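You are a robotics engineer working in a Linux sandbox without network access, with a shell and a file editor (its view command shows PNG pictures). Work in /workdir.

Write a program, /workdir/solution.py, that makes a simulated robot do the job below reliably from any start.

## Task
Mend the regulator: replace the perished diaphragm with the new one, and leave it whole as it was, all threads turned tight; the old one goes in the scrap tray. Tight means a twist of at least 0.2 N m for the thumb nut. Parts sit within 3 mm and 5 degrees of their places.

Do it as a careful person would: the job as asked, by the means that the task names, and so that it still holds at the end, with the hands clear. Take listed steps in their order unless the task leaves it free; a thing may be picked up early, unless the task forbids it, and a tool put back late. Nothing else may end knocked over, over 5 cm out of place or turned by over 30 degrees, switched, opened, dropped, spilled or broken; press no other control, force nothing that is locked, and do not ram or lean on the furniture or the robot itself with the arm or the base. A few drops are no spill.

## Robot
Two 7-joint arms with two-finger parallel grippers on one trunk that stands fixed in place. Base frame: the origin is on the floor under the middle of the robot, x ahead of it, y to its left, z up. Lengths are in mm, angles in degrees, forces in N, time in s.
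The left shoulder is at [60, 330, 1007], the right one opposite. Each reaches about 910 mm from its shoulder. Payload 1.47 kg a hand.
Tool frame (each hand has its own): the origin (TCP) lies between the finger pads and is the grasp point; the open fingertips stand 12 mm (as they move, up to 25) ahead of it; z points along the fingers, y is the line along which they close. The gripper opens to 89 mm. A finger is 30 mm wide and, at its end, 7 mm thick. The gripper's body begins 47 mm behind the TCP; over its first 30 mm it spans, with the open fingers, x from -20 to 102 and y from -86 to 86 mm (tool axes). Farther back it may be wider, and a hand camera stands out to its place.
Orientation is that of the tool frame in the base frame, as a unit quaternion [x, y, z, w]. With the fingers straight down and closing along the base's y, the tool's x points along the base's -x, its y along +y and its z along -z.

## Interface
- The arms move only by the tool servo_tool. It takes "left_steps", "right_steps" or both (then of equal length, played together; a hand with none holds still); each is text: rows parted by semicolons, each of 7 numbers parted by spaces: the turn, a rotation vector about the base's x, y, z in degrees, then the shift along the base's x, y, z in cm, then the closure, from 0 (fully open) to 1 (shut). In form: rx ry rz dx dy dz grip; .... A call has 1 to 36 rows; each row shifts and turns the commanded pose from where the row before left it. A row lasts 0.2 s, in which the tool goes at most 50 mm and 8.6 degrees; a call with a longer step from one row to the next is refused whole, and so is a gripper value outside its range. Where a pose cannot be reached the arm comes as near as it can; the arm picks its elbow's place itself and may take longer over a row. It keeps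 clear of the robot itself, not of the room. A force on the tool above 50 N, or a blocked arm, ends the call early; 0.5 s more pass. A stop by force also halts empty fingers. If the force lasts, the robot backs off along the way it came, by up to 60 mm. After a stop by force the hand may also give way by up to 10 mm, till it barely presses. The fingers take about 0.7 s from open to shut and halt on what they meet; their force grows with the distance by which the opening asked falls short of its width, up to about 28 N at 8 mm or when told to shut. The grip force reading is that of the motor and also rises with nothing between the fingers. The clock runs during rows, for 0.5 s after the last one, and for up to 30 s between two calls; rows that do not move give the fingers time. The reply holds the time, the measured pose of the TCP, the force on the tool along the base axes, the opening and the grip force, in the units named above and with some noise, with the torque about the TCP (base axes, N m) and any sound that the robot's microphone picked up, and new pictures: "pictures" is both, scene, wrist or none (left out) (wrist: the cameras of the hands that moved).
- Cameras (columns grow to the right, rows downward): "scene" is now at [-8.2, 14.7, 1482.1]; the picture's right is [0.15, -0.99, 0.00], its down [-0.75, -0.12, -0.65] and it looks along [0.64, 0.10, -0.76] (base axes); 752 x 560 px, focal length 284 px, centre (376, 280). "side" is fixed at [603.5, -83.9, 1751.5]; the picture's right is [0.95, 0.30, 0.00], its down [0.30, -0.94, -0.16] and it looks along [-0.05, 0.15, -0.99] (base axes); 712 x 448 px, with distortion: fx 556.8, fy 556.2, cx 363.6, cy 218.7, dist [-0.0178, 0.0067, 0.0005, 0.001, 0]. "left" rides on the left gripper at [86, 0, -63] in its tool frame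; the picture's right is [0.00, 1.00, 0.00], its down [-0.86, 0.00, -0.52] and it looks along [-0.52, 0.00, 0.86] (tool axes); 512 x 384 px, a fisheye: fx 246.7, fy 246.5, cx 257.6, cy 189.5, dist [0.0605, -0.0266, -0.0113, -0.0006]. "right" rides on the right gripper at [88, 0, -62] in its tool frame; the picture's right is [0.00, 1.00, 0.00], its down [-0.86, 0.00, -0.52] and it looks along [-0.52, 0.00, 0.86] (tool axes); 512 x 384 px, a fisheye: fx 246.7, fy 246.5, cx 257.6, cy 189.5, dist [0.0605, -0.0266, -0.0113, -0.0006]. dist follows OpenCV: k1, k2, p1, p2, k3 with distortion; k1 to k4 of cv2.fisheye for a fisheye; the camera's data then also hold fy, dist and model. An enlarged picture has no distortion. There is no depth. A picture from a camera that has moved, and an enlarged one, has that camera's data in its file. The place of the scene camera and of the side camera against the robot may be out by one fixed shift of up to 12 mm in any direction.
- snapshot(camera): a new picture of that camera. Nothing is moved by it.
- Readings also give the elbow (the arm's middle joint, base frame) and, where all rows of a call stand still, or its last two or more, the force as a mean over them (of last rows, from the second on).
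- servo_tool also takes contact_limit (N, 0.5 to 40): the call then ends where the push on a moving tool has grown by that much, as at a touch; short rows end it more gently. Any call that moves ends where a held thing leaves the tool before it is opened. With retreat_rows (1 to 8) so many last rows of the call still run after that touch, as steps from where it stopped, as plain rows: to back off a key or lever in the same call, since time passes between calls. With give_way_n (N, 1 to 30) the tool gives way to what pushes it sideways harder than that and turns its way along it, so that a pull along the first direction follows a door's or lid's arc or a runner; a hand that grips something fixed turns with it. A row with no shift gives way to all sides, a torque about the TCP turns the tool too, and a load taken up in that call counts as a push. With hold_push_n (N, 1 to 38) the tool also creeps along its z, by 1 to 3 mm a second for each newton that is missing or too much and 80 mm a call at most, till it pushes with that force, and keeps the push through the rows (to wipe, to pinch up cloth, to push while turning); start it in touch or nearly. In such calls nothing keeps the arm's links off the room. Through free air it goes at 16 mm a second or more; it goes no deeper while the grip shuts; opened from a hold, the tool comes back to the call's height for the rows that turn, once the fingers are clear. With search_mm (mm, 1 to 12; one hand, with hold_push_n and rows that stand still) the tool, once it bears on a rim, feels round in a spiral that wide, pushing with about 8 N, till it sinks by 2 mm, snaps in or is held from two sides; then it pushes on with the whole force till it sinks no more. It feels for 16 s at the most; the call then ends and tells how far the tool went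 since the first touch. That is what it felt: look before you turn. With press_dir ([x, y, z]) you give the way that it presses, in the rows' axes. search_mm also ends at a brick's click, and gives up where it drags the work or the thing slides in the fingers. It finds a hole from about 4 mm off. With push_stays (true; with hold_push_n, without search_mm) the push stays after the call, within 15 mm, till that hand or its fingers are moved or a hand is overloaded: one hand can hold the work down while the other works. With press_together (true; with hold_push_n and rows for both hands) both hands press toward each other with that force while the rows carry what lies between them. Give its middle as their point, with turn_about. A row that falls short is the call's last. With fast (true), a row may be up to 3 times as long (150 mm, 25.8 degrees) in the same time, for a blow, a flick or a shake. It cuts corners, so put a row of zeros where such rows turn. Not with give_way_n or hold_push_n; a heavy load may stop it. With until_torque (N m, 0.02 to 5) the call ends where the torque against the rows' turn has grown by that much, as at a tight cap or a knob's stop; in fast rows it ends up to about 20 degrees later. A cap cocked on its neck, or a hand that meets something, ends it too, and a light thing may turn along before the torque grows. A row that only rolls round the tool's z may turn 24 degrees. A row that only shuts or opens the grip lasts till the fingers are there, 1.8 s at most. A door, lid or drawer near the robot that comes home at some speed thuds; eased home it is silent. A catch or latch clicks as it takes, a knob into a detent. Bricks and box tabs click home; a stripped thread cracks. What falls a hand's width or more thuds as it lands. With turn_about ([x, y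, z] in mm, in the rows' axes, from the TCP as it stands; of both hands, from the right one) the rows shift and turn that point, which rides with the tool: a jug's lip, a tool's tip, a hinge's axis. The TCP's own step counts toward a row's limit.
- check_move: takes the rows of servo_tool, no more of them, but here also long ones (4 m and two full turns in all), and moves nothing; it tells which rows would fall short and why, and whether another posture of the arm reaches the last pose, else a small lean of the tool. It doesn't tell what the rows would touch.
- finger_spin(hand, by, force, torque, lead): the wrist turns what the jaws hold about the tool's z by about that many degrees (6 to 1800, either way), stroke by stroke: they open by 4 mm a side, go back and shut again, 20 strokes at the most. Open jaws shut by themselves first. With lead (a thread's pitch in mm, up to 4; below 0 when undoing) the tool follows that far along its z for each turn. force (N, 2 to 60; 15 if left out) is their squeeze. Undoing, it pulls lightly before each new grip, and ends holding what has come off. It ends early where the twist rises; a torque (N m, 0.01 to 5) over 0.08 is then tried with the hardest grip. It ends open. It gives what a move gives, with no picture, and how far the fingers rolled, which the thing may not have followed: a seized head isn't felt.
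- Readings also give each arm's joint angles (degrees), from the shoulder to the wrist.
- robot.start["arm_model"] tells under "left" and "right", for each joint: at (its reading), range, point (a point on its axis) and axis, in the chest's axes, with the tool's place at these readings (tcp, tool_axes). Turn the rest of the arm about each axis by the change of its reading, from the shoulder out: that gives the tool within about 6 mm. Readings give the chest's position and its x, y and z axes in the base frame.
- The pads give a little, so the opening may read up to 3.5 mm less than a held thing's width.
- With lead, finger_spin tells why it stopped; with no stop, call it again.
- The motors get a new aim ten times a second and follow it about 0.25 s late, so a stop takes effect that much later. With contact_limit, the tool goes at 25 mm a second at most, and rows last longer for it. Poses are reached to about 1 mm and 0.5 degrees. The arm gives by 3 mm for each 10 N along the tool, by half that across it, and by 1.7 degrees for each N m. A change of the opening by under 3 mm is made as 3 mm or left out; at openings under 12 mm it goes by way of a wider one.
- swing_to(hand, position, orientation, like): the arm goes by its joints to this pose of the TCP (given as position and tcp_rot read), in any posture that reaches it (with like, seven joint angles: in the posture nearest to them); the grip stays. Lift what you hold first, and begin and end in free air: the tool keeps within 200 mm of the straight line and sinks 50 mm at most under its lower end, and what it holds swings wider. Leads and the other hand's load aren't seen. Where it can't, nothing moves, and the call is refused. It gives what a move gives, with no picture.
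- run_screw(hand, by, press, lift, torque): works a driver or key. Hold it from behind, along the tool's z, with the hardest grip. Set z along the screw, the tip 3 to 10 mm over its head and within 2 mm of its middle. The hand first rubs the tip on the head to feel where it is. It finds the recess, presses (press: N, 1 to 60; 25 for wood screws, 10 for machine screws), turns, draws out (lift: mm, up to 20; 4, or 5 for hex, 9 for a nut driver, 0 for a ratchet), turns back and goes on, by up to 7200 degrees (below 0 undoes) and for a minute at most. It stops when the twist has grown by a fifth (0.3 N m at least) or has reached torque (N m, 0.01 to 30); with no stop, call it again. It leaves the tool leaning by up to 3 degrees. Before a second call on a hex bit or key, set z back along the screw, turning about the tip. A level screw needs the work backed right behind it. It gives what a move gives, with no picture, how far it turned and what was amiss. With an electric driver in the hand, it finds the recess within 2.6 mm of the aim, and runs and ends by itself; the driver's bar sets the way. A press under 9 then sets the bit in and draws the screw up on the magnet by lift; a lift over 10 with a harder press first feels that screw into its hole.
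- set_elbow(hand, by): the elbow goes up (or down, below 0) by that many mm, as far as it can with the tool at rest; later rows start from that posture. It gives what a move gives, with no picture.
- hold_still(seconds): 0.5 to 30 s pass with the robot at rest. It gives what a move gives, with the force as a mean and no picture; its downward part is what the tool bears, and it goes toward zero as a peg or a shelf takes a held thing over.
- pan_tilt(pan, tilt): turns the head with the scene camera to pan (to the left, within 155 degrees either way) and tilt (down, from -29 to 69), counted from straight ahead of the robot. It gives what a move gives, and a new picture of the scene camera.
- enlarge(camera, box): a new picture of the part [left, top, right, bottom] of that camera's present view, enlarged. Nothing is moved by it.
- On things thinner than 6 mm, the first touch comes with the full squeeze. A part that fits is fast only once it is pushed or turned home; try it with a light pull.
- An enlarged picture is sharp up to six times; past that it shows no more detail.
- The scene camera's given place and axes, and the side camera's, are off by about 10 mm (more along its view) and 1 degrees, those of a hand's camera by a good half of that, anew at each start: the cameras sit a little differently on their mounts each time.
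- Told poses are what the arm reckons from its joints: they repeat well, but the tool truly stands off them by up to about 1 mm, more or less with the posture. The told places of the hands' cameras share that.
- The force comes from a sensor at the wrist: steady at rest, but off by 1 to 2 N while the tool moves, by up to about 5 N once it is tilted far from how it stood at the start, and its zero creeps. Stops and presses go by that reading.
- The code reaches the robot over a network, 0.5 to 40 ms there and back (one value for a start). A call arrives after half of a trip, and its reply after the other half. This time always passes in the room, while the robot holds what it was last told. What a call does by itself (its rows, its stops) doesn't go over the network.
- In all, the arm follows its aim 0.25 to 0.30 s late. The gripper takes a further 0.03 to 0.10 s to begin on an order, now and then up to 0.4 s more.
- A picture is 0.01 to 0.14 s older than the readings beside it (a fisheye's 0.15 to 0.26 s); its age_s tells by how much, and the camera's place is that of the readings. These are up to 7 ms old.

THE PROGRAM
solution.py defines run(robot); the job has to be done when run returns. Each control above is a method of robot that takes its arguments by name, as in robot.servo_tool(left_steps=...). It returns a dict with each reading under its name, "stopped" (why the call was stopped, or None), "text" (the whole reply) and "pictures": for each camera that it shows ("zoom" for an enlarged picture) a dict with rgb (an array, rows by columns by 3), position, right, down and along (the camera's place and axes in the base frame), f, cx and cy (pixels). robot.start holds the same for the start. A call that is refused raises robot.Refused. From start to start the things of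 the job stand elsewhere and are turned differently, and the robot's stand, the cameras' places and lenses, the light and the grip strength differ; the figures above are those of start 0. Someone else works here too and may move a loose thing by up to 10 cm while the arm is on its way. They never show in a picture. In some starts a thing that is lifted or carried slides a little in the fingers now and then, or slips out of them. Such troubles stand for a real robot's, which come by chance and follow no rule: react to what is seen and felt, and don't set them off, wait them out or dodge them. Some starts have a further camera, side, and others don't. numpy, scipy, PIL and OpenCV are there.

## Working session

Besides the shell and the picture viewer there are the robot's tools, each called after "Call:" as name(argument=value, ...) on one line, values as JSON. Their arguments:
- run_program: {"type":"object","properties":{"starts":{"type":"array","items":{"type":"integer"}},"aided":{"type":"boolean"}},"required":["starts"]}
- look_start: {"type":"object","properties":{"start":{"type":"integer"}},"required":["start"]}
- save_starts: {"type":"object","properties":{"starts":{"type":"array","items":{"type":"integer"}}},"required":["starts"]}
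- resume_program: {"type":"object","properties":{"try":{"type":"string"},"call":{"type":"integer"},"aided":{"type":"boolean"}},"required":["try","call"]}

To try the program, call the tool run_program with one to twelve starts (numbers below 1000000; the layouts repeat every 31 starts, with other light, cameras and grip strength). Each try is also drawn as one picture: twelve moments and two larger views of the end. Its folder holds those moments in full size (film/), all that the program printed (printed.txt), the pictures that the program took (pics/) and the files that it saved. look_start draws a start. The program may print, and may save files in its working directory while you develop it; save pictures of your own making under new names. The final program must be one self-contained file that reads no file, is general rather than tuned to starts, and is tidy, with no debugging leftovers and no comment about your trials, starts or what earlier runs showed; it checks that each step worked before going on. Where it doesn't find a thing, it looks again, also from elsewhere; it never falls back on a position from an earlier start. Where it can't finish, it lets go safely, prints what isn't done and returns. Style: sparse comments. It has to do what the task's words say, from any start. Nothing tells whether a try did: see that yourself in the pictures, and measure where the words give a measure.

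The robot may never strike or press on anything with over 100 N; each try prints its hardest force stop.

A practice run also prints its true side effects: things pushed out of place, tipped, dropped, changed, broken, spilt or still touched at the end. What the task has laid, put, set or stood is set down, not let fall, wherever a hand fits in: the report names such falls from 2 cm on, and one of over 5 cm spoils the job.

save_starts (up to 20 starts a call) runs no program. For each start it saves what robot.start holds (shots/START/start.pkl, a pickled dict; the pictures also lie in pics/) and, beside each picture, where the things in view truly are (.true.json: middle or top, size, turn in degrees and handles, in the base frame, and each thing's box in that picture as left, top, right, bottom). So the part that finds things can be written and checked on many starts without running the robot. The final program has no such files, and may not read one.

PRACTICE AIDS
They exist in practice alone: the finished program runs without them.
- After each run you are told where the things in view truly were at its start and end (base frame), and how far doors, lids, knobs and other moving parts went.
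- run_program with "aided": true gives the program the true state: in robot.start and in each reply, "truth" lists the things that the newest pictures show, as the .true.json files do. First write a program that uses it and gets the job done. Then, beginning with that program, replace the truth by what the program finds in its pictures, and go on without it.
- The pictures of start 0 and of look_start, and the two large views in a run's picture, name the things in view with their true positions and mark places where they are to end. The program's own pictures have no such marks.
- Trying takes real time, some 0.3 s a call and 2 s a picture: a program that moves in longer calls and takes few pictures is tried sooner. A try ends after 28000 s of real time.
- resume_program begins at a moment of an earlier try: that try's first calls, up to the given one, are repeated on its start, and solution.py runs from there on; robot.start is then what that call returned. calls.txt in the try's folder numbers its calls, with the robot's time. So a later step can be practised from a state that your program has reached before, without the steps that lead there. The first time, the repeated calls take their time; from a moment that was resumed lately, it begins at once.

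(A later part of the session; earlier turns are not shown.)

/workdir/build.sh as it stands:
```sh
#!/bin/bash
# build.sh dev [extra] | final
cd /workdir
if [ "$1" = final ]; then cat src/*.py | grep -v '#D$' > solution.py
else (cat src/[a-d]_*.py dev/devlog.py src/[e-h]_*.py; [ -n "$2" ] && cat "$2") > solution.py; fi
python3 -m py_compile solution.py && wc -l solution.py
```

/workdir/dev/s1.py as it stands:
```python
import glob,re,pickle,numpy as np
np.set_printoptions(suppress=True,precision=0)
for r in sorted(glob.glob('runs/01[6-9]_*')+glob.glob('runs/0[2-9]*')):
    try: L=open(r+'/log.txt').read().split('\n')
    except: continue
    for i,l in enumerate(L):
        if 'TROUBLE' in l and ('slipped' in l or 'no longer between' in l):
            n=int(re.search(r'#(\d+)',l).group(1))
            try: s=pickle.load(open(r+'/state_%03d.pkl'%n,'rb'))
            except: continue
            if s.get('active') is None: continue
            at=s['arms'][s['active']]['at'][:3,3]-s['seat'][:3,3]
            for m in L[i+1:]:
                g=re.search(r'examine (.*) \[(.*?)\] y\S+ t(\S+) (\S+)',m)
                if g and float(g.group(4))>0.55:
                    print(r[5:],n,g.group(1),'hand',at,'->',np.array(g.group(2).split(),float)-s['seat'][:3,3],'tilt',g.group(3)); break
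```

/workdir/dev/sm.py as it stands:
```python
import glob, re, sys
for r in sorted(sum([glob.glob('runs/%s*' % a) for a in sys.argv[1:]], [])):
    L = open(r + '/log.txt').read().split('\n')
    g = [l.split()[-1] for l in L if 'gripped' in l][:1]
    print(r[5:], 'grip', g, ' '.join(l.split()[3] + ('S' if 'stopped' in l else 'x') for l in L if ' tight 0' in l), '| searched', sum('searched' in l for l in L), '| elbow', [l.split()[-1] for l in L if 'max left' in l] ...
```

```bash
cd /workdir && python3 dev/sm.py 045; python3 dev/s1.py | grep '^04[1-5]'; grep 'tight \|run down\|lower thumb' runs/045_start131/log.txt runs/045_start124/log.txt | cut -c1-190
```

```text
045_start116 grip ['27.2'] 0.36S 0.36S 0.36S 0.36S | searched 1 | elbow ['301.9']
045_start117 grip ['27.1'] 0.36S 0.36S 0.36S 0.36S | searched 0 | elbow ['331.1']
045_start118 grip ['28.2'] 0.36S 0.36S 0.36S 0.36S | searched 2 | elbow ['349.0']
045_start124 grip ['28.1'] 0.36S 0.36S 0.36S 0.36S | searched 0 | elbow ['328.0']
045_start125 grip ['19.9'] 0.36S 0.36S 0.36x 0.33S 0.36x 0.33x 0.28S | searched 0 | elbow ['378.0']
045_start126 grip ['27.8'] 0.36S 0.36S 0.36S 0.36S | searched 1 | elbow ['302.1']
045_start127 grip ['28.0'] 0.36S 0.36S 0.36S 0.36S | searched 0 | elbow ['348.2']
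045_start128 grip ['27.9'] 0.36S 0.36S 0.36S 0.36S | searched 0 | elbow ['327.1']
045_start129 grip ['23.3'] 0.36S 0.36x 0.33S 0.36x 0.33S 0.36x 0.33x 0.28S | searched 0 | elbow ['314.1']
045_start130 grip ['21.9'] 0.36S 0.36S 0.36S 0.36S | searched 0 | elbow ['343.8']
045_start131 grip ['28.0'] 0.36S 0.36S 0.36x 0.33S 0.36S | searched 0 | elbow ['331.0']
045_start132 grip ['24.7'] 0.36S 0.36S 0.36S 0.36S | searched 0 | elbow ['327.0']
041_start103 94 thumb nut hand [-104.   44.    3.] -> [-92.  45. -61.] tilt 1.5
042_start108 179 old diaphragm hand [-106.  102.   -6.] -> [-107.  101.  -60.] tilt 0.3
042_start111 209 cover hand [-115.  -40.   -4.] -> [-118.  -40.  -61.] tilt 0.6
042_start112 272 thumb nut hand [-105.  -44.  -12.] -> [-104.  -44.  -60.] tilt 0.1
045_start126 242 thumb nut hand [-104.   29.  -12.] -> [-106.   29.  -60.] tilt 1.2
045_start127 93 thumb nut hand [ 1. 45. 70.] -> [145. -34. -48.] tilt 95.4
045_start127 121 thumb nut hand [-105.  -46.    5.] -> [-83. -48. -56.] tilt 43.1
runs/045_start131/log.txt:  535 #232 lower thumb nut [-0.2 -0.3  6.4] [655.4  25.6 842.3] y90.4 t0.3 w24.8 f[0.6, -0.2, -0.1] tq[0.01, 0.12, 0.01]
runs/045_start131/log.txt:  643 #257 run down after 24 [655.1  24.9 835.7] y112.2 t0.2 w24.4 f[-0.4, 0.2, 0.6] tq[-0.05, 0.06, -0.15]
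runs/045_start131/log.txt:  648 #259 tight 0.36 [655.3  24.3 835.4] y101.6 t0.1 w24.8 f[0.4, 0.1, 0.1] tq[-0.02, 0.02, -0.07] stopped in row 6 (left hand): the torque grew by t
runs/045_start131/log.txt:  680 #280 lower thumb nut [-0.9  0.4  5.9] [655.4 -64.6 842.6] y-89.5 t0.3 w24.8 f[-0.8, 2.5, -4.1] tq[0.02, -0.05, 0.01]
runs/045_start131/log.txt:  787 #305 run down after 24 [655.4 -64.  837.4] y-75.6 t0.0 w24.8 f[-0.9, 0.0, -0.6] tq[0.01, -0.1, -0.13]
runs/045_start131/log.txt:  793 #307 tight 0.36 [655.3 -63.6 835.4] y-87.5 t0.2 w24.8 f[-0.1, 0.5, -0.7] tq[-0.05, -0.07, -0.04] stopped in row 9 (right hand): the torque grew by 
runs/045_start131/log.txt:  808 #315 tight 0.36 [655.7 -64.1 835.4] y-124.1 t0.1 w24.8 f[-0.2, 0.1, -0.5] tq[-0.04, -0.12, 0.2] 
runs/045_start131/log.txt:  814 #317 tight 0.33 [655.4 -63.7 835.4] y-91.6 t0.2 w25.3 f[0.1, -0.1, -0.7] tq[0.03, 0.04, 0.01] stopped in row 10 (right hand): the torque grew by
runs/045_start131/log.txt:  833 #328 tight 0.36 [655.2  24.7 835.3] y101.1 t0.2 w24.8 f[0.4, 0.5, -0.1] tq[-0.09, 0.05, -0.06] stopped in row 6 (left hand): the torque grew by t
runs/045_start124/log.txt:  592 #257 lower thumb nut [-0.2  0.2  5.5] [654.1  24.1 841.5] y89.7 t0.1 w25.9 f[0.4, -0.2, -0.4] tq[0.04, 0.04, 0.0]
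runs/045_start124/log.txt:  699 #282 run down after 24 [654.   23.3 835.1] y115.2 t0.2 w25.2 f[0.7, -0.2, -0.4] tq[0.0, -0.08, 0.02]
runs/045_start124/log.txt:  702 #284 tight 0.36 [654.1  22.6 835.8] y109.8 t0.2 w25.2 f[-0.2, 0.2, -0.6] tq[-0.01, -0.03, -0.08] stopped in row 3 (left hand): the torque grew by t
runs/045_start124/log.txt:  735 #305 lower thumb nut [0.1 0.4 6.2] [655.1 -63.8 841.9] y-90.6 t0.3 w25.9 f[0.0, -0.9, 0.6] tq[0.16, -0.02, -0.03]
runs/045_start124/log.txt:  842 #330 run down after 24 [654.8 -63.5 835.1] y-70.7 t0.2 w25.6 f[0.8, 1.4, 0.3] tq[0.13, -0.07, -0.08]
runs/045_start124/log.txt:  849 #332 tight 0.36 [654.9 -64.7 835.3] y-100.7 t0.1 w24.8 f[-1.2, -0.7, 0.7] tq[0.15, 0.01, -0.14] stopped in row 13 (right hand): the torque grew by
runs/045_start124/log.txt:  860 #340 tight 0.36 [655.1 -64.6 835.4] y-69.2 t0.1 w24.8 f[0.2, -0.4, 0.4] tq[0.09, 0.06, -0.14] stopped in row 3 (right hand): the torque grew by 
runs/045_start124/log.txt:  880 #351 tight 0.36 [654.1  22.9 835.4] y111.3 t0.0 w24.8 f[0.5, 0.3, -0.1] tq[0.0, 0.04, -0.22] stopped in row 3 (left hand): the torque grew by t
```

```bash
cd /workdir && ./build.sh final && wc solution.py && grep -n "DEV\|#D\|truth\|open(\|pickle" solution.py; awk 'length>120' solution.py | wc -l; python3 -m pyflakes solution.py 2>&1 | head
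```

```text
1496 solution.py
 1496  8419 71001 solution.py
1
python3.13: No module named pyflakes
```

```bash
cd /workdir && sed -n 1,520p solution.py
```

```text
"""Replaces the diaphragm of the water regulator."""
import math
from collections import namedtuple
from functools import cached_property, lru_cache
from itertools import cycle

import cv2
import numpy as np
from scipy.ndimage import maximum_filter1d
from scipy.optimize import least_squares
from scipy.spatial.transform import Rotation

UP = np.array([0., 0., 1.])


class Trouble(Exception):
    """A step did not go as it should."""


# Poses are 4 x 4 matrices in mm; angles are in degrees.

def pose(at=(0, 0, 0), turn=(0, 0, 0)):
    m = np.eye(4)
    m[:3, :3] = Rotation.from_rotvec(np.array(turn, float), degrees=True).as_matrix()
    m[:3, 3] = at
    return m


def flat(at, yaw=0.):
    return pose(at, (0, 0, yaw))


def hand_pose(at, yaw, lean=0.):
    """Fingers down; at yaw 0 the hand camera is on the robot's side, and a lean raises it."""
    return flat(at, yaw) @ pose(turn=(0, 180 + lean, 0))


def place_of(m):
    return m[:3, 3].copy()


def shifted(m, by):
    return pose(by) @ m


def turned(m, turn, about=None):
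    about = place_of(m) if about is None else np.asarray(about)
    return pose(about, turn) @ pose(-about) @ m


def backed_off(tool, by):
    return tool @ pose((0, 0, -by))


def apply(m, points):
    return np.asarray(points, float) @ m[:3, :3].T + m[:3, 3]


def inverse(m):
    return np.linalg.inv(m)


def turn_between(a, b):
    return Rotation.from_matrix(b[:3, :3] @ a[:3, :3].T).as_rotvec(degrees=True)


def wrap(angle, period=360):
    return (angle + period / 2) % period - period / 2


def yaw_of(m):
    return math.degrees(math.atan2(m[1, 0], m[0, 0]))


def hand_yaw(m):
    return np.degrees(np.arctan2(-m[..., 0, 1], m[..., 1, 1]))


def tilt_of(m):
    return math.degrees(math.acos(np.clip(m[2, 2], -1, 1)))


def leaning(*tools):
    return min(map(tilt_of, tools)) < 170


def heading(yaw):
    return np.array([math.cos(math.radians(yaw)), math.sin(math.radians(yaw)), 0.])


def apart(a, b):
    return float(np.linalg.norm(np.asarray(a)[:2] - np.asarray(b)[:2]))


def circle(count):
    angles = np.linspace(0, 2 * np.pi, count, endpoint=False)
    return np.c_[np.cos(angles), np.sin(angles), np.zeros(count)]


class Shape:
    """Convex prisms, and the points that show as edges; those with a normal show only on the contour."""

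    def __init__(self):
        self.points, self.tangents, self.normals = np.zeros((3, 0, 3))
        self.solids, self.corners = [], []

    def _edges(self, points, heights, tangents, normals=(0, 0, 0)):
        for z in heights:
            self.points = np.vstack([self.points, points + UP * z])
            self.tangents = np.vstack([self.tangents, np.broadcast_to(tangents, points.shape)])
            self.normals = np.vstack([self.normals, np.broadcast_to(normals, points.shape)])
        return self

    def ring(self, radius, *heights, x=0.):
        out = circle(int(24 + 2 * radius))
        return self._edges(out * radius + [x, 0, 0], heights, np.cross(UP, out))

    def contour(self, radius, low, high):
        return self._edges(circle(48) * radius, np.arange(low, high, 0.8), UP, circle(48))

    def outline(self, corners, *heights, skip=4.):
        corners = np.c_[corners, np.zeros(len(corners))]
        for a, b in zip(corners, np.roll(corners, -1, 0)):
            length = np.linalg.norm(b - a)
            steps = np.linspace(skip, length - skip, int(length / 2.5))[:, None]
            self._edges(a + steps * (b - a) / length, heights, (b - a) / length)
        return self

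    def prism(self, corners, low, high):
        corners = np.array(corners, float)
        normals = (np.roll(corners, -1, 0) - corners)[:, ::-1] * [1, -1]
        normals /= np.linalg.norm(normals, axis=1)[:, None]
        sides = np.c_[normals, np.zeros(len(normals)), (normals * corners).sum(1)]
        self.solids.append(np.vstack([sides, [0, 0, 1, high], [0, 0, -1, -low]]))
        self.corners.append(np.vstack([np.c_[corners, np.full(len(corners), z)] for z in (low, high)]))
        return self

    def cylinder(self, radius, low, high, x=0.):
        return self.prism(circle(24)[:, :2] * radius * 1.008 + [x, 0], low, high)

    def add(self, other, at=np.eye(4)):
        self.points = np.vstack([self.points, apply(at, other.points)])
        self.corners += [apply(at, corners) for corners in other.corners]
        self.tangents = np.vstack([self.tangents, other.tangents @ at[:3, :3].T])
        self.normals = np.vstack([self.normals, other.normals @ at[:3, :3].T])
        for planes in other.solids:
            normals = planes[:, :3] @ at[:3, :3].T
            self.solids.append(np.c_[normals, planes[:, 3] + normals @ at[:3, 3]])
        return self

    def narrowed(self, factor):
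        shape, scale = Shape(), np.array([1, factor, 1])
        shape.points, shape.tangents, shape.normals = self.points * scale, self.tangents * scale, self.normals
        shape.solids = [planes / [*scale, 1] for planes in self.solids]
        return shape

    def lowest(self, at):
        return apply(at, np.vstack(self.corners))[:, 2].min()

    def hides(self, eye, points):
        hidden = np.zeros(len(points), bool)
        for planes in self.solids:
            inside = planes[:, 3] - 0.25 - points @ planes[:, :3].T
            rate = (eye - points) @ planes[:, :3].T + 1e-9
            t = inside / rate
            enter = np.where(rate < 0, t, 0).max(1)
            leave = np.where(rate > 0, t, 1).min(1)
            hidden |= enter < leave
        return hidden

    def gaps(self, points):
        """How far each point stays from the solids; heights are well known, so a gap on top counts fourfold."""
        return np.min([((points @ planes[:, :3].T - planes[:, 3]) * (1 + 3 * np.maximum(planes[:, 2], 0) ** 2)).max(1)
                       for planes in self.solids], 0)

    def gap(self, points):
        return self.gaps(points).min()


def box(x0, x1, y0, y1):
    return [(x1, y0), (x1, y1), (x0, y1), (x0, y0)]


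# The parts, each with its foot at z = 0.
FLANGE = 8.
TRAY_FLOOR = 4.
STUD_X = 44.
OCTAGON = [(57, -11.3), (57, 11.3), (16.2, 32), (-16.2, 32), (-57, 11.3), (-57, -11.3), (-16.2, -32), (16.2, -32)]
NUT = Shape().ring(12.25, 16).ring(3.25, 16).cylinder(13, 6, 16).cylinder(6.7, 0, 6)
NUT_ALL_ROUND = (Shape().ring(12.25, 16).ring(12.55, 6.1).contour(12.8, 7.5, 15).cylinder(12.2, 6.3, 16)
                 .ring(3.25, 0, 16).ring(6.5, 0, 5.9).contour(6.6, 1.2, 5.5).cylinder(6.3, 0, 6.3))
COVER = (Shape().outline(OCTAGON, 0, FLANGE).prism(OCTAGON, 0, FLANGE)
         .ring(3.5, FLANGE, x=STUD_X).ring(3.5, FLANGE, x=-STUD_X)
         .ring(17, 24).cylinder(17, FLANGE, 24).ring(14, 28).cylinder(14, 24, 28))
COVER_ALL_ROUND = Shape().add(COVER).ring(3.5, 0, x=STUD_X).ring(3.5, 0, x=-STUD_X).ring(9.6, 0)
DIAPHRAGM = (Shape().ring(25.5, 1, 4.4).ring(21.9, 4.9).cylinder(25.5, 1, 2.5)
             .ring(10.1, 5.7).cylinder(10, 0, 5.7).ring(5.5, 22).cylinder(6, 0, 21))
TRAY = (Shape().outline(box(-65, 65, -55, 55), 28, skip=12).outline(box(-62, 62, -52, 52), 28, skip=12)
        .prism(box(-65, -59, -55, 55), 0, 28).prism(box(59, 65, -55, 55), 0, 28)
        .prism(box(-65, 65, -55, -49), 0, 28).prism(box(-65, 65, 49, 55), 0, 28)
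        .prism(box(-65, 65, -55, 55), 0, TRAY_FLOOR))

# The regulator and what is round it, from the middle of the face on which the cover rests; x points to the inlet.
SEAT_HEIGHT = 60.
BOARD_TOP = -42.
RECESS_DEPTH = 5.
STUD_TOP = 17.8
PITCH = 1.
WHOLE = Shape().add(COVER).add(NUT, pose((STUD_X, 0, FLANGE))).add(NUT, pose((-STUD_X, 0, FLANGE)))
BOARD = Shape().prism(box(-89.5, 110.5, -50, 50), -SEAT_HEIGHT, BOARD_TOP)
PIPES = Shape().prism(box(-68, 90, -14, 14), BOARD_TOP, -12)
BODY = (Shape().add(BOARD).add(PIPES).prism(OCTAGON, BOARD_TOP, 0)
        .cylinder(4, 0, STUD_TOP, x=STUD_X).cylinder(4, 0, STUD_TOP, x=-STUD_X))
CARDS = Shape().add(Shape().prism(box(0, 200, -900, 900), -100, 400), pose((0, 0, -SEAT_HEIGHT), (0, 18, 0)))
CARDS_BEHIND = 112.
WORK_AREA = np.array([(-190, -700), (150, 410)])

FULL_WIDTH = 89.


def tip_ahead(width):
    return float(np.interp(width, [0, 12, 26, 40, 60, FULL_WIDTH], [24.2, 25, 24.9, 24, 20.9, 12]))


def finger_boxes(width):
    """The fingers as boxes (x0, x1, y0, y1, z0, z1) in the tool frame."""
    tip, half, boxes = tip_ahead(width), width / 2, []
    for thick, z0, z1 in ((8, tip - 14, tip), (15, tip - 34, tip - 14), (32, tip - 48, tip - 34), (52, -65, tip - 48)):
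        boxes += [(-15.5, 15.5, half - 0.7, half + thick, z0, z1), (-15.5, 15.5, -half - thick, 0.7 - half, z0, z1)]
    return boxes


def fingers(width):
    shape = Shape()
    for x0, x1, y0, y1, z0, z1 in finger_boxes(width):
        shape.prism(box(x0 - 0.5, x1 + 0.5, y0, y1), z0, z1 + 1)
    return shape


@lru_cache
def hand_points(width):
    """Points on the fingers, the palm, the wrist and the camera, closer together toward the tips."""
    rest = [(-25, 30, -55, 55, -100, -42), (-45, 45, -60, 60, -300, -100), (60, 104, -18, 18, -120, -47)]
    points = []
    for bounds in np.reshape(finger_boxes(width) + rest, (-1, 3, 2)):
        spacing = 4 + 0.12 * (tip_ahead(width) - bounds[2, 1])
        lines = [np.linspace(low, high, 2 + int((high - low) / spacing)) for low, high in bounds]
        cells = np.stack(np.meshgrid(*lines), -1).reshape(-1, 3)
        points.append(cells[((cells == bounds[:, 0]) | (cells == bounds[:, 1])).any(1)])
    return np.vstack(points)


# Colours as log(red / green), log(blue / green), once the bench's paint is brought to its own.
TINTS = {'bench': (-0.09, -0.25), 'grey': (0.01, -0.05), 'dun': (0.09, -0.17), 'wood': (0.26, -0.42),
         'brass': (0.21, -0.8), 'blue': (-0.33, 0.38), 'red': (0.9, -0.22)}


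class View:
    """A picture and its camera; mount corrects the camera's told place."""

    def __init__(self, picture, mount=None):
        self.picture = picture
        self.rgb = picture['rgb']
        self.told = np.eye(4)
        self.told[:3] = np.array([picture[k] for k in ('right', 'down', 'along', 'position')]).T
        self.mount = np.eye(4) if mount is None else mount
        self.fingers, self.lookalikes = Shape(), Shape()

    @property
    def camera(self):
        return self.told @ self.mount

    @property
    def eye(self):
        return place_of(self.camera)

    @cached_property
    def lab(self):
        return cv2.GaussianBlur(cv2.cvtColor(self.rgb.astype(np.float32) / 255, cv2.COLOR_RGB2Lab), (0, 0), 1.0)

    @cached_property
    def tints(self):
        """For each pixel, 1 in the layer of the nearest tint."""
        level = np.log(cv2.GaussianBlur(self.rgb.astype(np.float32), (0, 0), 1.0) + 8)
        ratio = level[..., [0, 2]] - level[..., [1]]
        green = -ratio.mean(2)
        paint = (green > 0.11) & (green < 0.28) & (ratio[..., 0] < 0) & (ratio[..., 1] > -0.45)
        if paint.mean() > 0.02:
            ratio += TINTS['bench'] - np.median(ratio[paint], 0)
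        nearest = np.linalg.norm(ratio[:, :, None] - list(TINTS.values()), axis=3).argmin(2)
        return {name: (nearest == i).astype(np.float32) for i, name in enumerate(TINTS)}

    def tinted(self, points, **weights):
        pixels = self.pixels(points)
        layer = sum(weight * self.tints[name] for name, weight in weights.items())
        beyond = self.eye + 1.2 * (points.reshape(-1, 3) - self.eye)
        hidden = self.fingers.hides(self.eye, beyond) | self.lookalikes.hides(self.eye, beyond)
        return sample(layer, pixels) * (self.shows(pixels) & ~hidden.reshape(points.shape[:-1]))

    def pixels(self, points, camera=None):
        camera = self.camera if camera is None else camera
        x, y, z = np.moveaxis((np.asarray(points, float) - camera[:3, 3]) @ camera[:3, :3], -1, 0)
        p = self.picture
        if p.get('model') == 'fisheye':
            r = np.hypot(x, y) + 1e-9
            angle = np.minimum(np.arctan2(r, z), 1.4)
            scale = angle * np.polyval([*p['dist'][::-1], 1], angle ** 2) / r
        else:
            scale = 1 / np.maximum(z, 1e-3)
        return np.stack([p['f'] * x * scale + p['cx'] - 0.5,
                         p.get('fy', p['f']) * y * scale + p['cy'] - 0.5], -1)

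    def shows(self, pixels, margin=2):
        size = np.array(self.rgb.shape[1::-1])
        return ((pixels > margin) & (pixels < size - 1 - margin)).all(-1)

    def pixels_per_mm(self, point):
        return self.picture['f'] / np.linalg.norm(point - self.eye)

    def edges(self, shape, at):
        """The shape's visible edge points, their pixels and their normals in the picture."""
        points = apply(at, shape.points)
        pixels = self.pixels(points)
        along = self.pixels(apply(at, shape.points + 0.1 * shape.tangents)) - pixels
        normals = along[:, ::-1] * [1, -1] / (np.linalg.norm(along, axis=1)[:, None] + 1e-9)
        seen = self.shows(pixels) & ~self.fingers.hides(self.eye, points)
        eye = apply(inverse(at), self.eye)
        seen &= ~shape.hides(eye, shape.points)
        seen &= np.abs(((eye - shape.points) * shape.normals).sum(1)) < 0.065 * np.linalg.norm(eye[:2])
        return shape.points[seen], pixels[seen], normals[seen]

    def nearest_edges(self, pixels, normals, window):
        """Offset and contrast of the strongest colour step along each normal."""
        steps = np.arange(-math.ceil(window) - 2, math.ceil(window) + 2.1, 0.5)
        profile = sample(self.lab, pixels[:, None] + normals[:, None] * steps[:, None])
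        slope = np.linalg.norm(profile[:, 4:] - profile[:, :-4], axis=2) / 2
        steps = steps[2:-2]
        peak = np.zeros_like(slope)
        peak[:, 1:-1] = slope[:, 1:-1] * ((slope[:, 1:-1] >= slope[:, :-2]) & (slope[:, 1:-1] >= slope[:, 2:]))
        best = np.clip((peak * np.exp(-0.5 * (steps / window) ** 2)).argmax(1), 1, len(steps) - 2)
        rows = np.arange(len(best))
        a, b, c = (slope[rows, best + k] for k in (-1, 0, 1))
        fine = np.clip(0.5 * (a - c) / np.minimum(a - 2 * b + c, -1e-6), -1, 1)
        return steps[best] + 0.5 * fine, peak[rows, best]


def sample(image, pixels):
    return cv2.remap(image, pixels.astype(np.float32), None, cv2.INTER_LINEAR, borderMode=cv2.BORDER_REPLICATE)


def nudged(m, change, axes):
    """m shifted and turned about its own origin by six numbers given along axes."""
    return shifted(turned(m, axes @ change[3:]), axes @ change[:3])


def fit(shape, start, views, freedom, windows=(2.5, 1.2, 0.7), axes=np.eye(3), mount_freedom=(0,) * 6):
    """Fits a shape's pose, and perhaps the camera mount, to the edges in the views.

    freedom tells how far each of the six numbers may be off. Returns the pose and the
    share of the visible edge points that lie on an edge of the pictures.
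    """
    spread = np.array([*freedom, *mount_freedom], float)
    free = spread > 0
    mount = views[0].mount

    def unpack(x):
        change = np.zeros(12)
        change[free] = x * spread[free]
        return nudged(start, change[:6], axes), mount @ pose(change[6:9], change[9:])

    def misses(x):
        at, new_mount = unpack(x)
        return np.concatenate([((view.pixels(apply(at, points), view.told @ new_mount) - goals) * normals).sum(1)
                               for view, points, goals, normals in matches])

    x, at, support = np.zeros(free.sum()), start, 0.
    for window in windows:
        matches, contrast = [], []
        for view in views:
            points, pixels, normals = view.edges(shape, at)
            if len(points) < 20:
                return start, 0.
            scale = view.pixels_per_mm(place_of(at))
            offsets, strength = view.nearest_edges(pixels, normals, max(window * scale, 2.))
            matches.append((view, points, pixels + normals * offsets[:, None], normals / scale))
            contrast.append(strength)
        contrast = np.concatenate(contrast)
        weight = np.clip((contrast - 0.5) / 2.5, 0, 1)
        for _ in range(3):
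            trust = weight / np.sqrt(1 + (misses(x) / (0.25 * window)) ** 2) / 0.5
            x = least_squares(lambda x: np.r_[misses(x) * trust, x], x, method='lm', max_nfev=60).x
        at, new_mount = unpack(x)
        for view in views:
            view.mount = new_mount
        support = float(np.mean((np.abs(misses(x)) < 0.5) & (contrast > 1.2)))
    return at, support


def scan(shape, guesses, view, radius, step=1.):
    """Slides each guess about horizontally; returns the pose that lies best on edges."""
    scale = view.pixels_per_mm(place_of(guesses[0]))
    blur = max(0.5 * step * scale, 0.6)
    smooth = cv2.GaussianBlur(view.lab, (0, 0), blur)
    gy, gx = np.gradient(smooth, axis=(0, 1))
    tensor = np.dstack([(gx * gx).sum(2), (gx * gy).sum(2), (gy * gy).sum(2)]) * (1 + blur ** 2)
    line = np.arange(-radius, radius + step / 2, step)
    shifts = np.array([(x, y, 0) for x in line for y in line if math.hypot(x, y) <= radius + step])
    best, best_score = guesses[0], -1.
    for guess in guesses:
        points, _, n = view.edges(shape, guess)
        if len(points) < 20:
            continue
        pixels = view.pixels(apply(guess, points) + shifts[:, None])
        xx, xy, yy = np.moveaxis(sample(tensor, pixels), -1, 0)
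        across = xx * n[:, 0] ** 2 + 2 * xy * n[:, 0] * n[:, 1] + yy * n[:, 1] ** 2
        score = (across ** 2 / (xx + yy + 1e-6) / (xx + yy + 20) * view.shows(pixels)).mean(1)
        if score.max() > best_score:
            best, best_score = shifted(guess, shifts[score.argmax()]), score.max()
    return best


def grid(centre, half, cell):
    line = np.arange(-half, half + cell / 2, cell)
    return centre + np.stack(np.meshgrid(line, line, [0], indexing='ij'), -1)[:, :, 0]


def disc_mean(values, inner, outer):
    line = np.arange(-int(outer), int(outer) + 1)
    radius = np.hypot(line, line[:, None])
    kernel = ((radius >= inner) & (radius <= outer)).astype(np.float32)
    return cv2.filter2D(values, -1, kernel / kernel.sum(), borderType=cv2.BORDER_CONSTANT)


def sightings(view, part, centre, half):
    """Rough poses of the part, at the height of centre, by its colour; the likeliest comes first."""
    points = grid(centre + UP * part.waist, half + 2 * part.radius, part.radius / 10)
    own = view.tinted(points, **part.tints)
    around = view.tinted(points, bench=1, **{k: 0.5 for k in ('wood', 'blue') if k not in part.tints})
    score = disc_mean(own, 0, 9) * disc_mean(around, 13, 18) * (1 - disc_mean(own, 13, 18))
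    found = []
    while score.max() > 0.03 and len(found) < 4:
        distance = np.linalg.norm(points - points[np.unravel_index(score.argmax(), score.shape)], axis=2)
        cells = points[(distance < 1.2 * part.radius) & (own > 0.5)]
        score[distance < 2.1 * part.radius] = 0
        if len(cells) > 5:
            x, y = np.linalg.eigh(np.cov(cells[:, :2].T))[1][:, 1]
            found.append(flat(cells.mean(0) - UP * part.waist, math.degrees(math.atan2(y, x))))
    return found


def locate(view, shape, guess, freedom, radius=9, depths=(0,), yaws=(0,)):
    """Searches round the guess, also along the line of sight, and fits the best match."""
    ray = place_of(guess) - view.eye
    guesses = [turned(shifted(guess, ray / ray[2] * depth), UP * yaw) for depth in depths for yaw in yaws]
    return fit(shape, scan(shape, guesses, view, radius), [view], freedom)


def colour_share(view, part, at):
    """How much of the part's visible face has the part's colour."""
    points = apply(at, circle(36) * min(0.65 * part.radius, 24) + UP * part.waist)[None]
    return view.tinted(points, **part.tints).sum() / max(view.tinted(points, **dict.fromkeys(TINTS, 1)).sum(), 1)


def silhouette_scores(view, part, poses, centre, middles):
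    """How well the part's colour fills its silhouette, for each turn in poses and each of the middles."""
    distance = np.linalg.norm(centre - view.eye)
    ahead = (centre - view.eye) / distance
    axes = np.linalg.svd([ahead])[2][1:]
    cell = part.radius / 14

    def cells(points):
        return (points - view.eye) @ axes.T * (distance / cell / ((points - view.eye) @ ahead))[:, None]

    spots = cells(middles)
    half = int(np.abs(spots).max()) + 2
    line = cell * np.arange(-half - 20, half + 21)
    points = centre + line[None, :, None] * axes[0] + line[:, None, None] * axes[1]
    signed = view.tinted(points, **{name: part.tints.get(name, -0.5) for name in TINTS}).astype(np.float32)
    scores = []
    for m in poses:
        mask = np.zeros((41, 41), np.uint8)
        for corners in part.coloured:
            outline = 16 * (cells(centre + (corners - UP * part.waist) @ m[:3, :3].T) + 20)
            cv2.fillConvexPoly(mask, cv2.convexHull(outline.astype(np.int32)), 255, cv2.LINE_AA, 4)
        filled = cv2.matchTemplate(signed, (cv2.GaussianBlur(mask, (0, 0), 0.7) / np.float32(255)) ** 6, cv2.TM_CCORR)
        scores.append(sample(filled, spots.reshape(-1, round(len(spots) ** (1 / 3)), 2) + half).ravel())
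    return np.array(scores) / (np.pi * 14 ** 2)


def silhouette_poses(views, part, centre):
    """The poses, however the part may lie, that best fill its patches of colour in the views."""
    spins = (0,) if part.is_round else range(0, 180, 12)
    poses = np.array([flat((0, 0, 0), azimuth) @ pose(turn=(0, tilt, 0)) @ flat((0, 0, 0), spin)
                      for tilt in range(0, 181, 15) for spin in spins
                      for azimuth in np.linspace(0, 360, 1 + int(24 * math.sin(math.radians(tilt))), endpoint=False)])
    for tried, reach, count in ((poses[::len(poses) // 60], 36, 25), (poses, 3 + part.radius / 4, 11)):
        offsets = np.stack(np.meshgrid(*[np.linspace(-reach, reach, count)] * 3), -1).reshape(-1, 3)
        scores = sum(silhouette_scores(view, part, tried, centre, centre + offsets) for view in views)
        scores -= (offsets ** 2).sum(1) / 70 ** 2
        middles = centre + offsets[scores.argmax(1)]
        centre = middles[scores.max(1).argmax()]
    best, scores = [], scores.max(1)
    for index in np.argsort(-scores - (np.abs(poses[:, 2, 2]) > 0.999)):
        m = poses[index]
        if len(best) < 30 and scores[index] > 0.15 and all(m[:3, 2] @ other[:3, 2] < 0.98 for other in best):
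            best.append(shifted(m, middles[index] - part.middle(m)))
    return best


def best_pose(views, part, rough):
    """The part's pose near a rough one, standing or not, from two views; also how well it fits."""
    mount, tilt = views[0].mount, 10 if part.grips else 0

    def refined(guess):
        for view in views:
            view.mount = mount
        at, support = fit(part.all_round, guess, views, (4, 4, 4, tilt, tilt, 0 if part.is_round else 6),
                          (4, 2.5, 1.2, 0.7), guess[:3, :3], (1.5, 0, 0, 0, 0, 0))
        return at, support * min(1., max(colour_share(view, part, at) for view in views) / 0.6)
```

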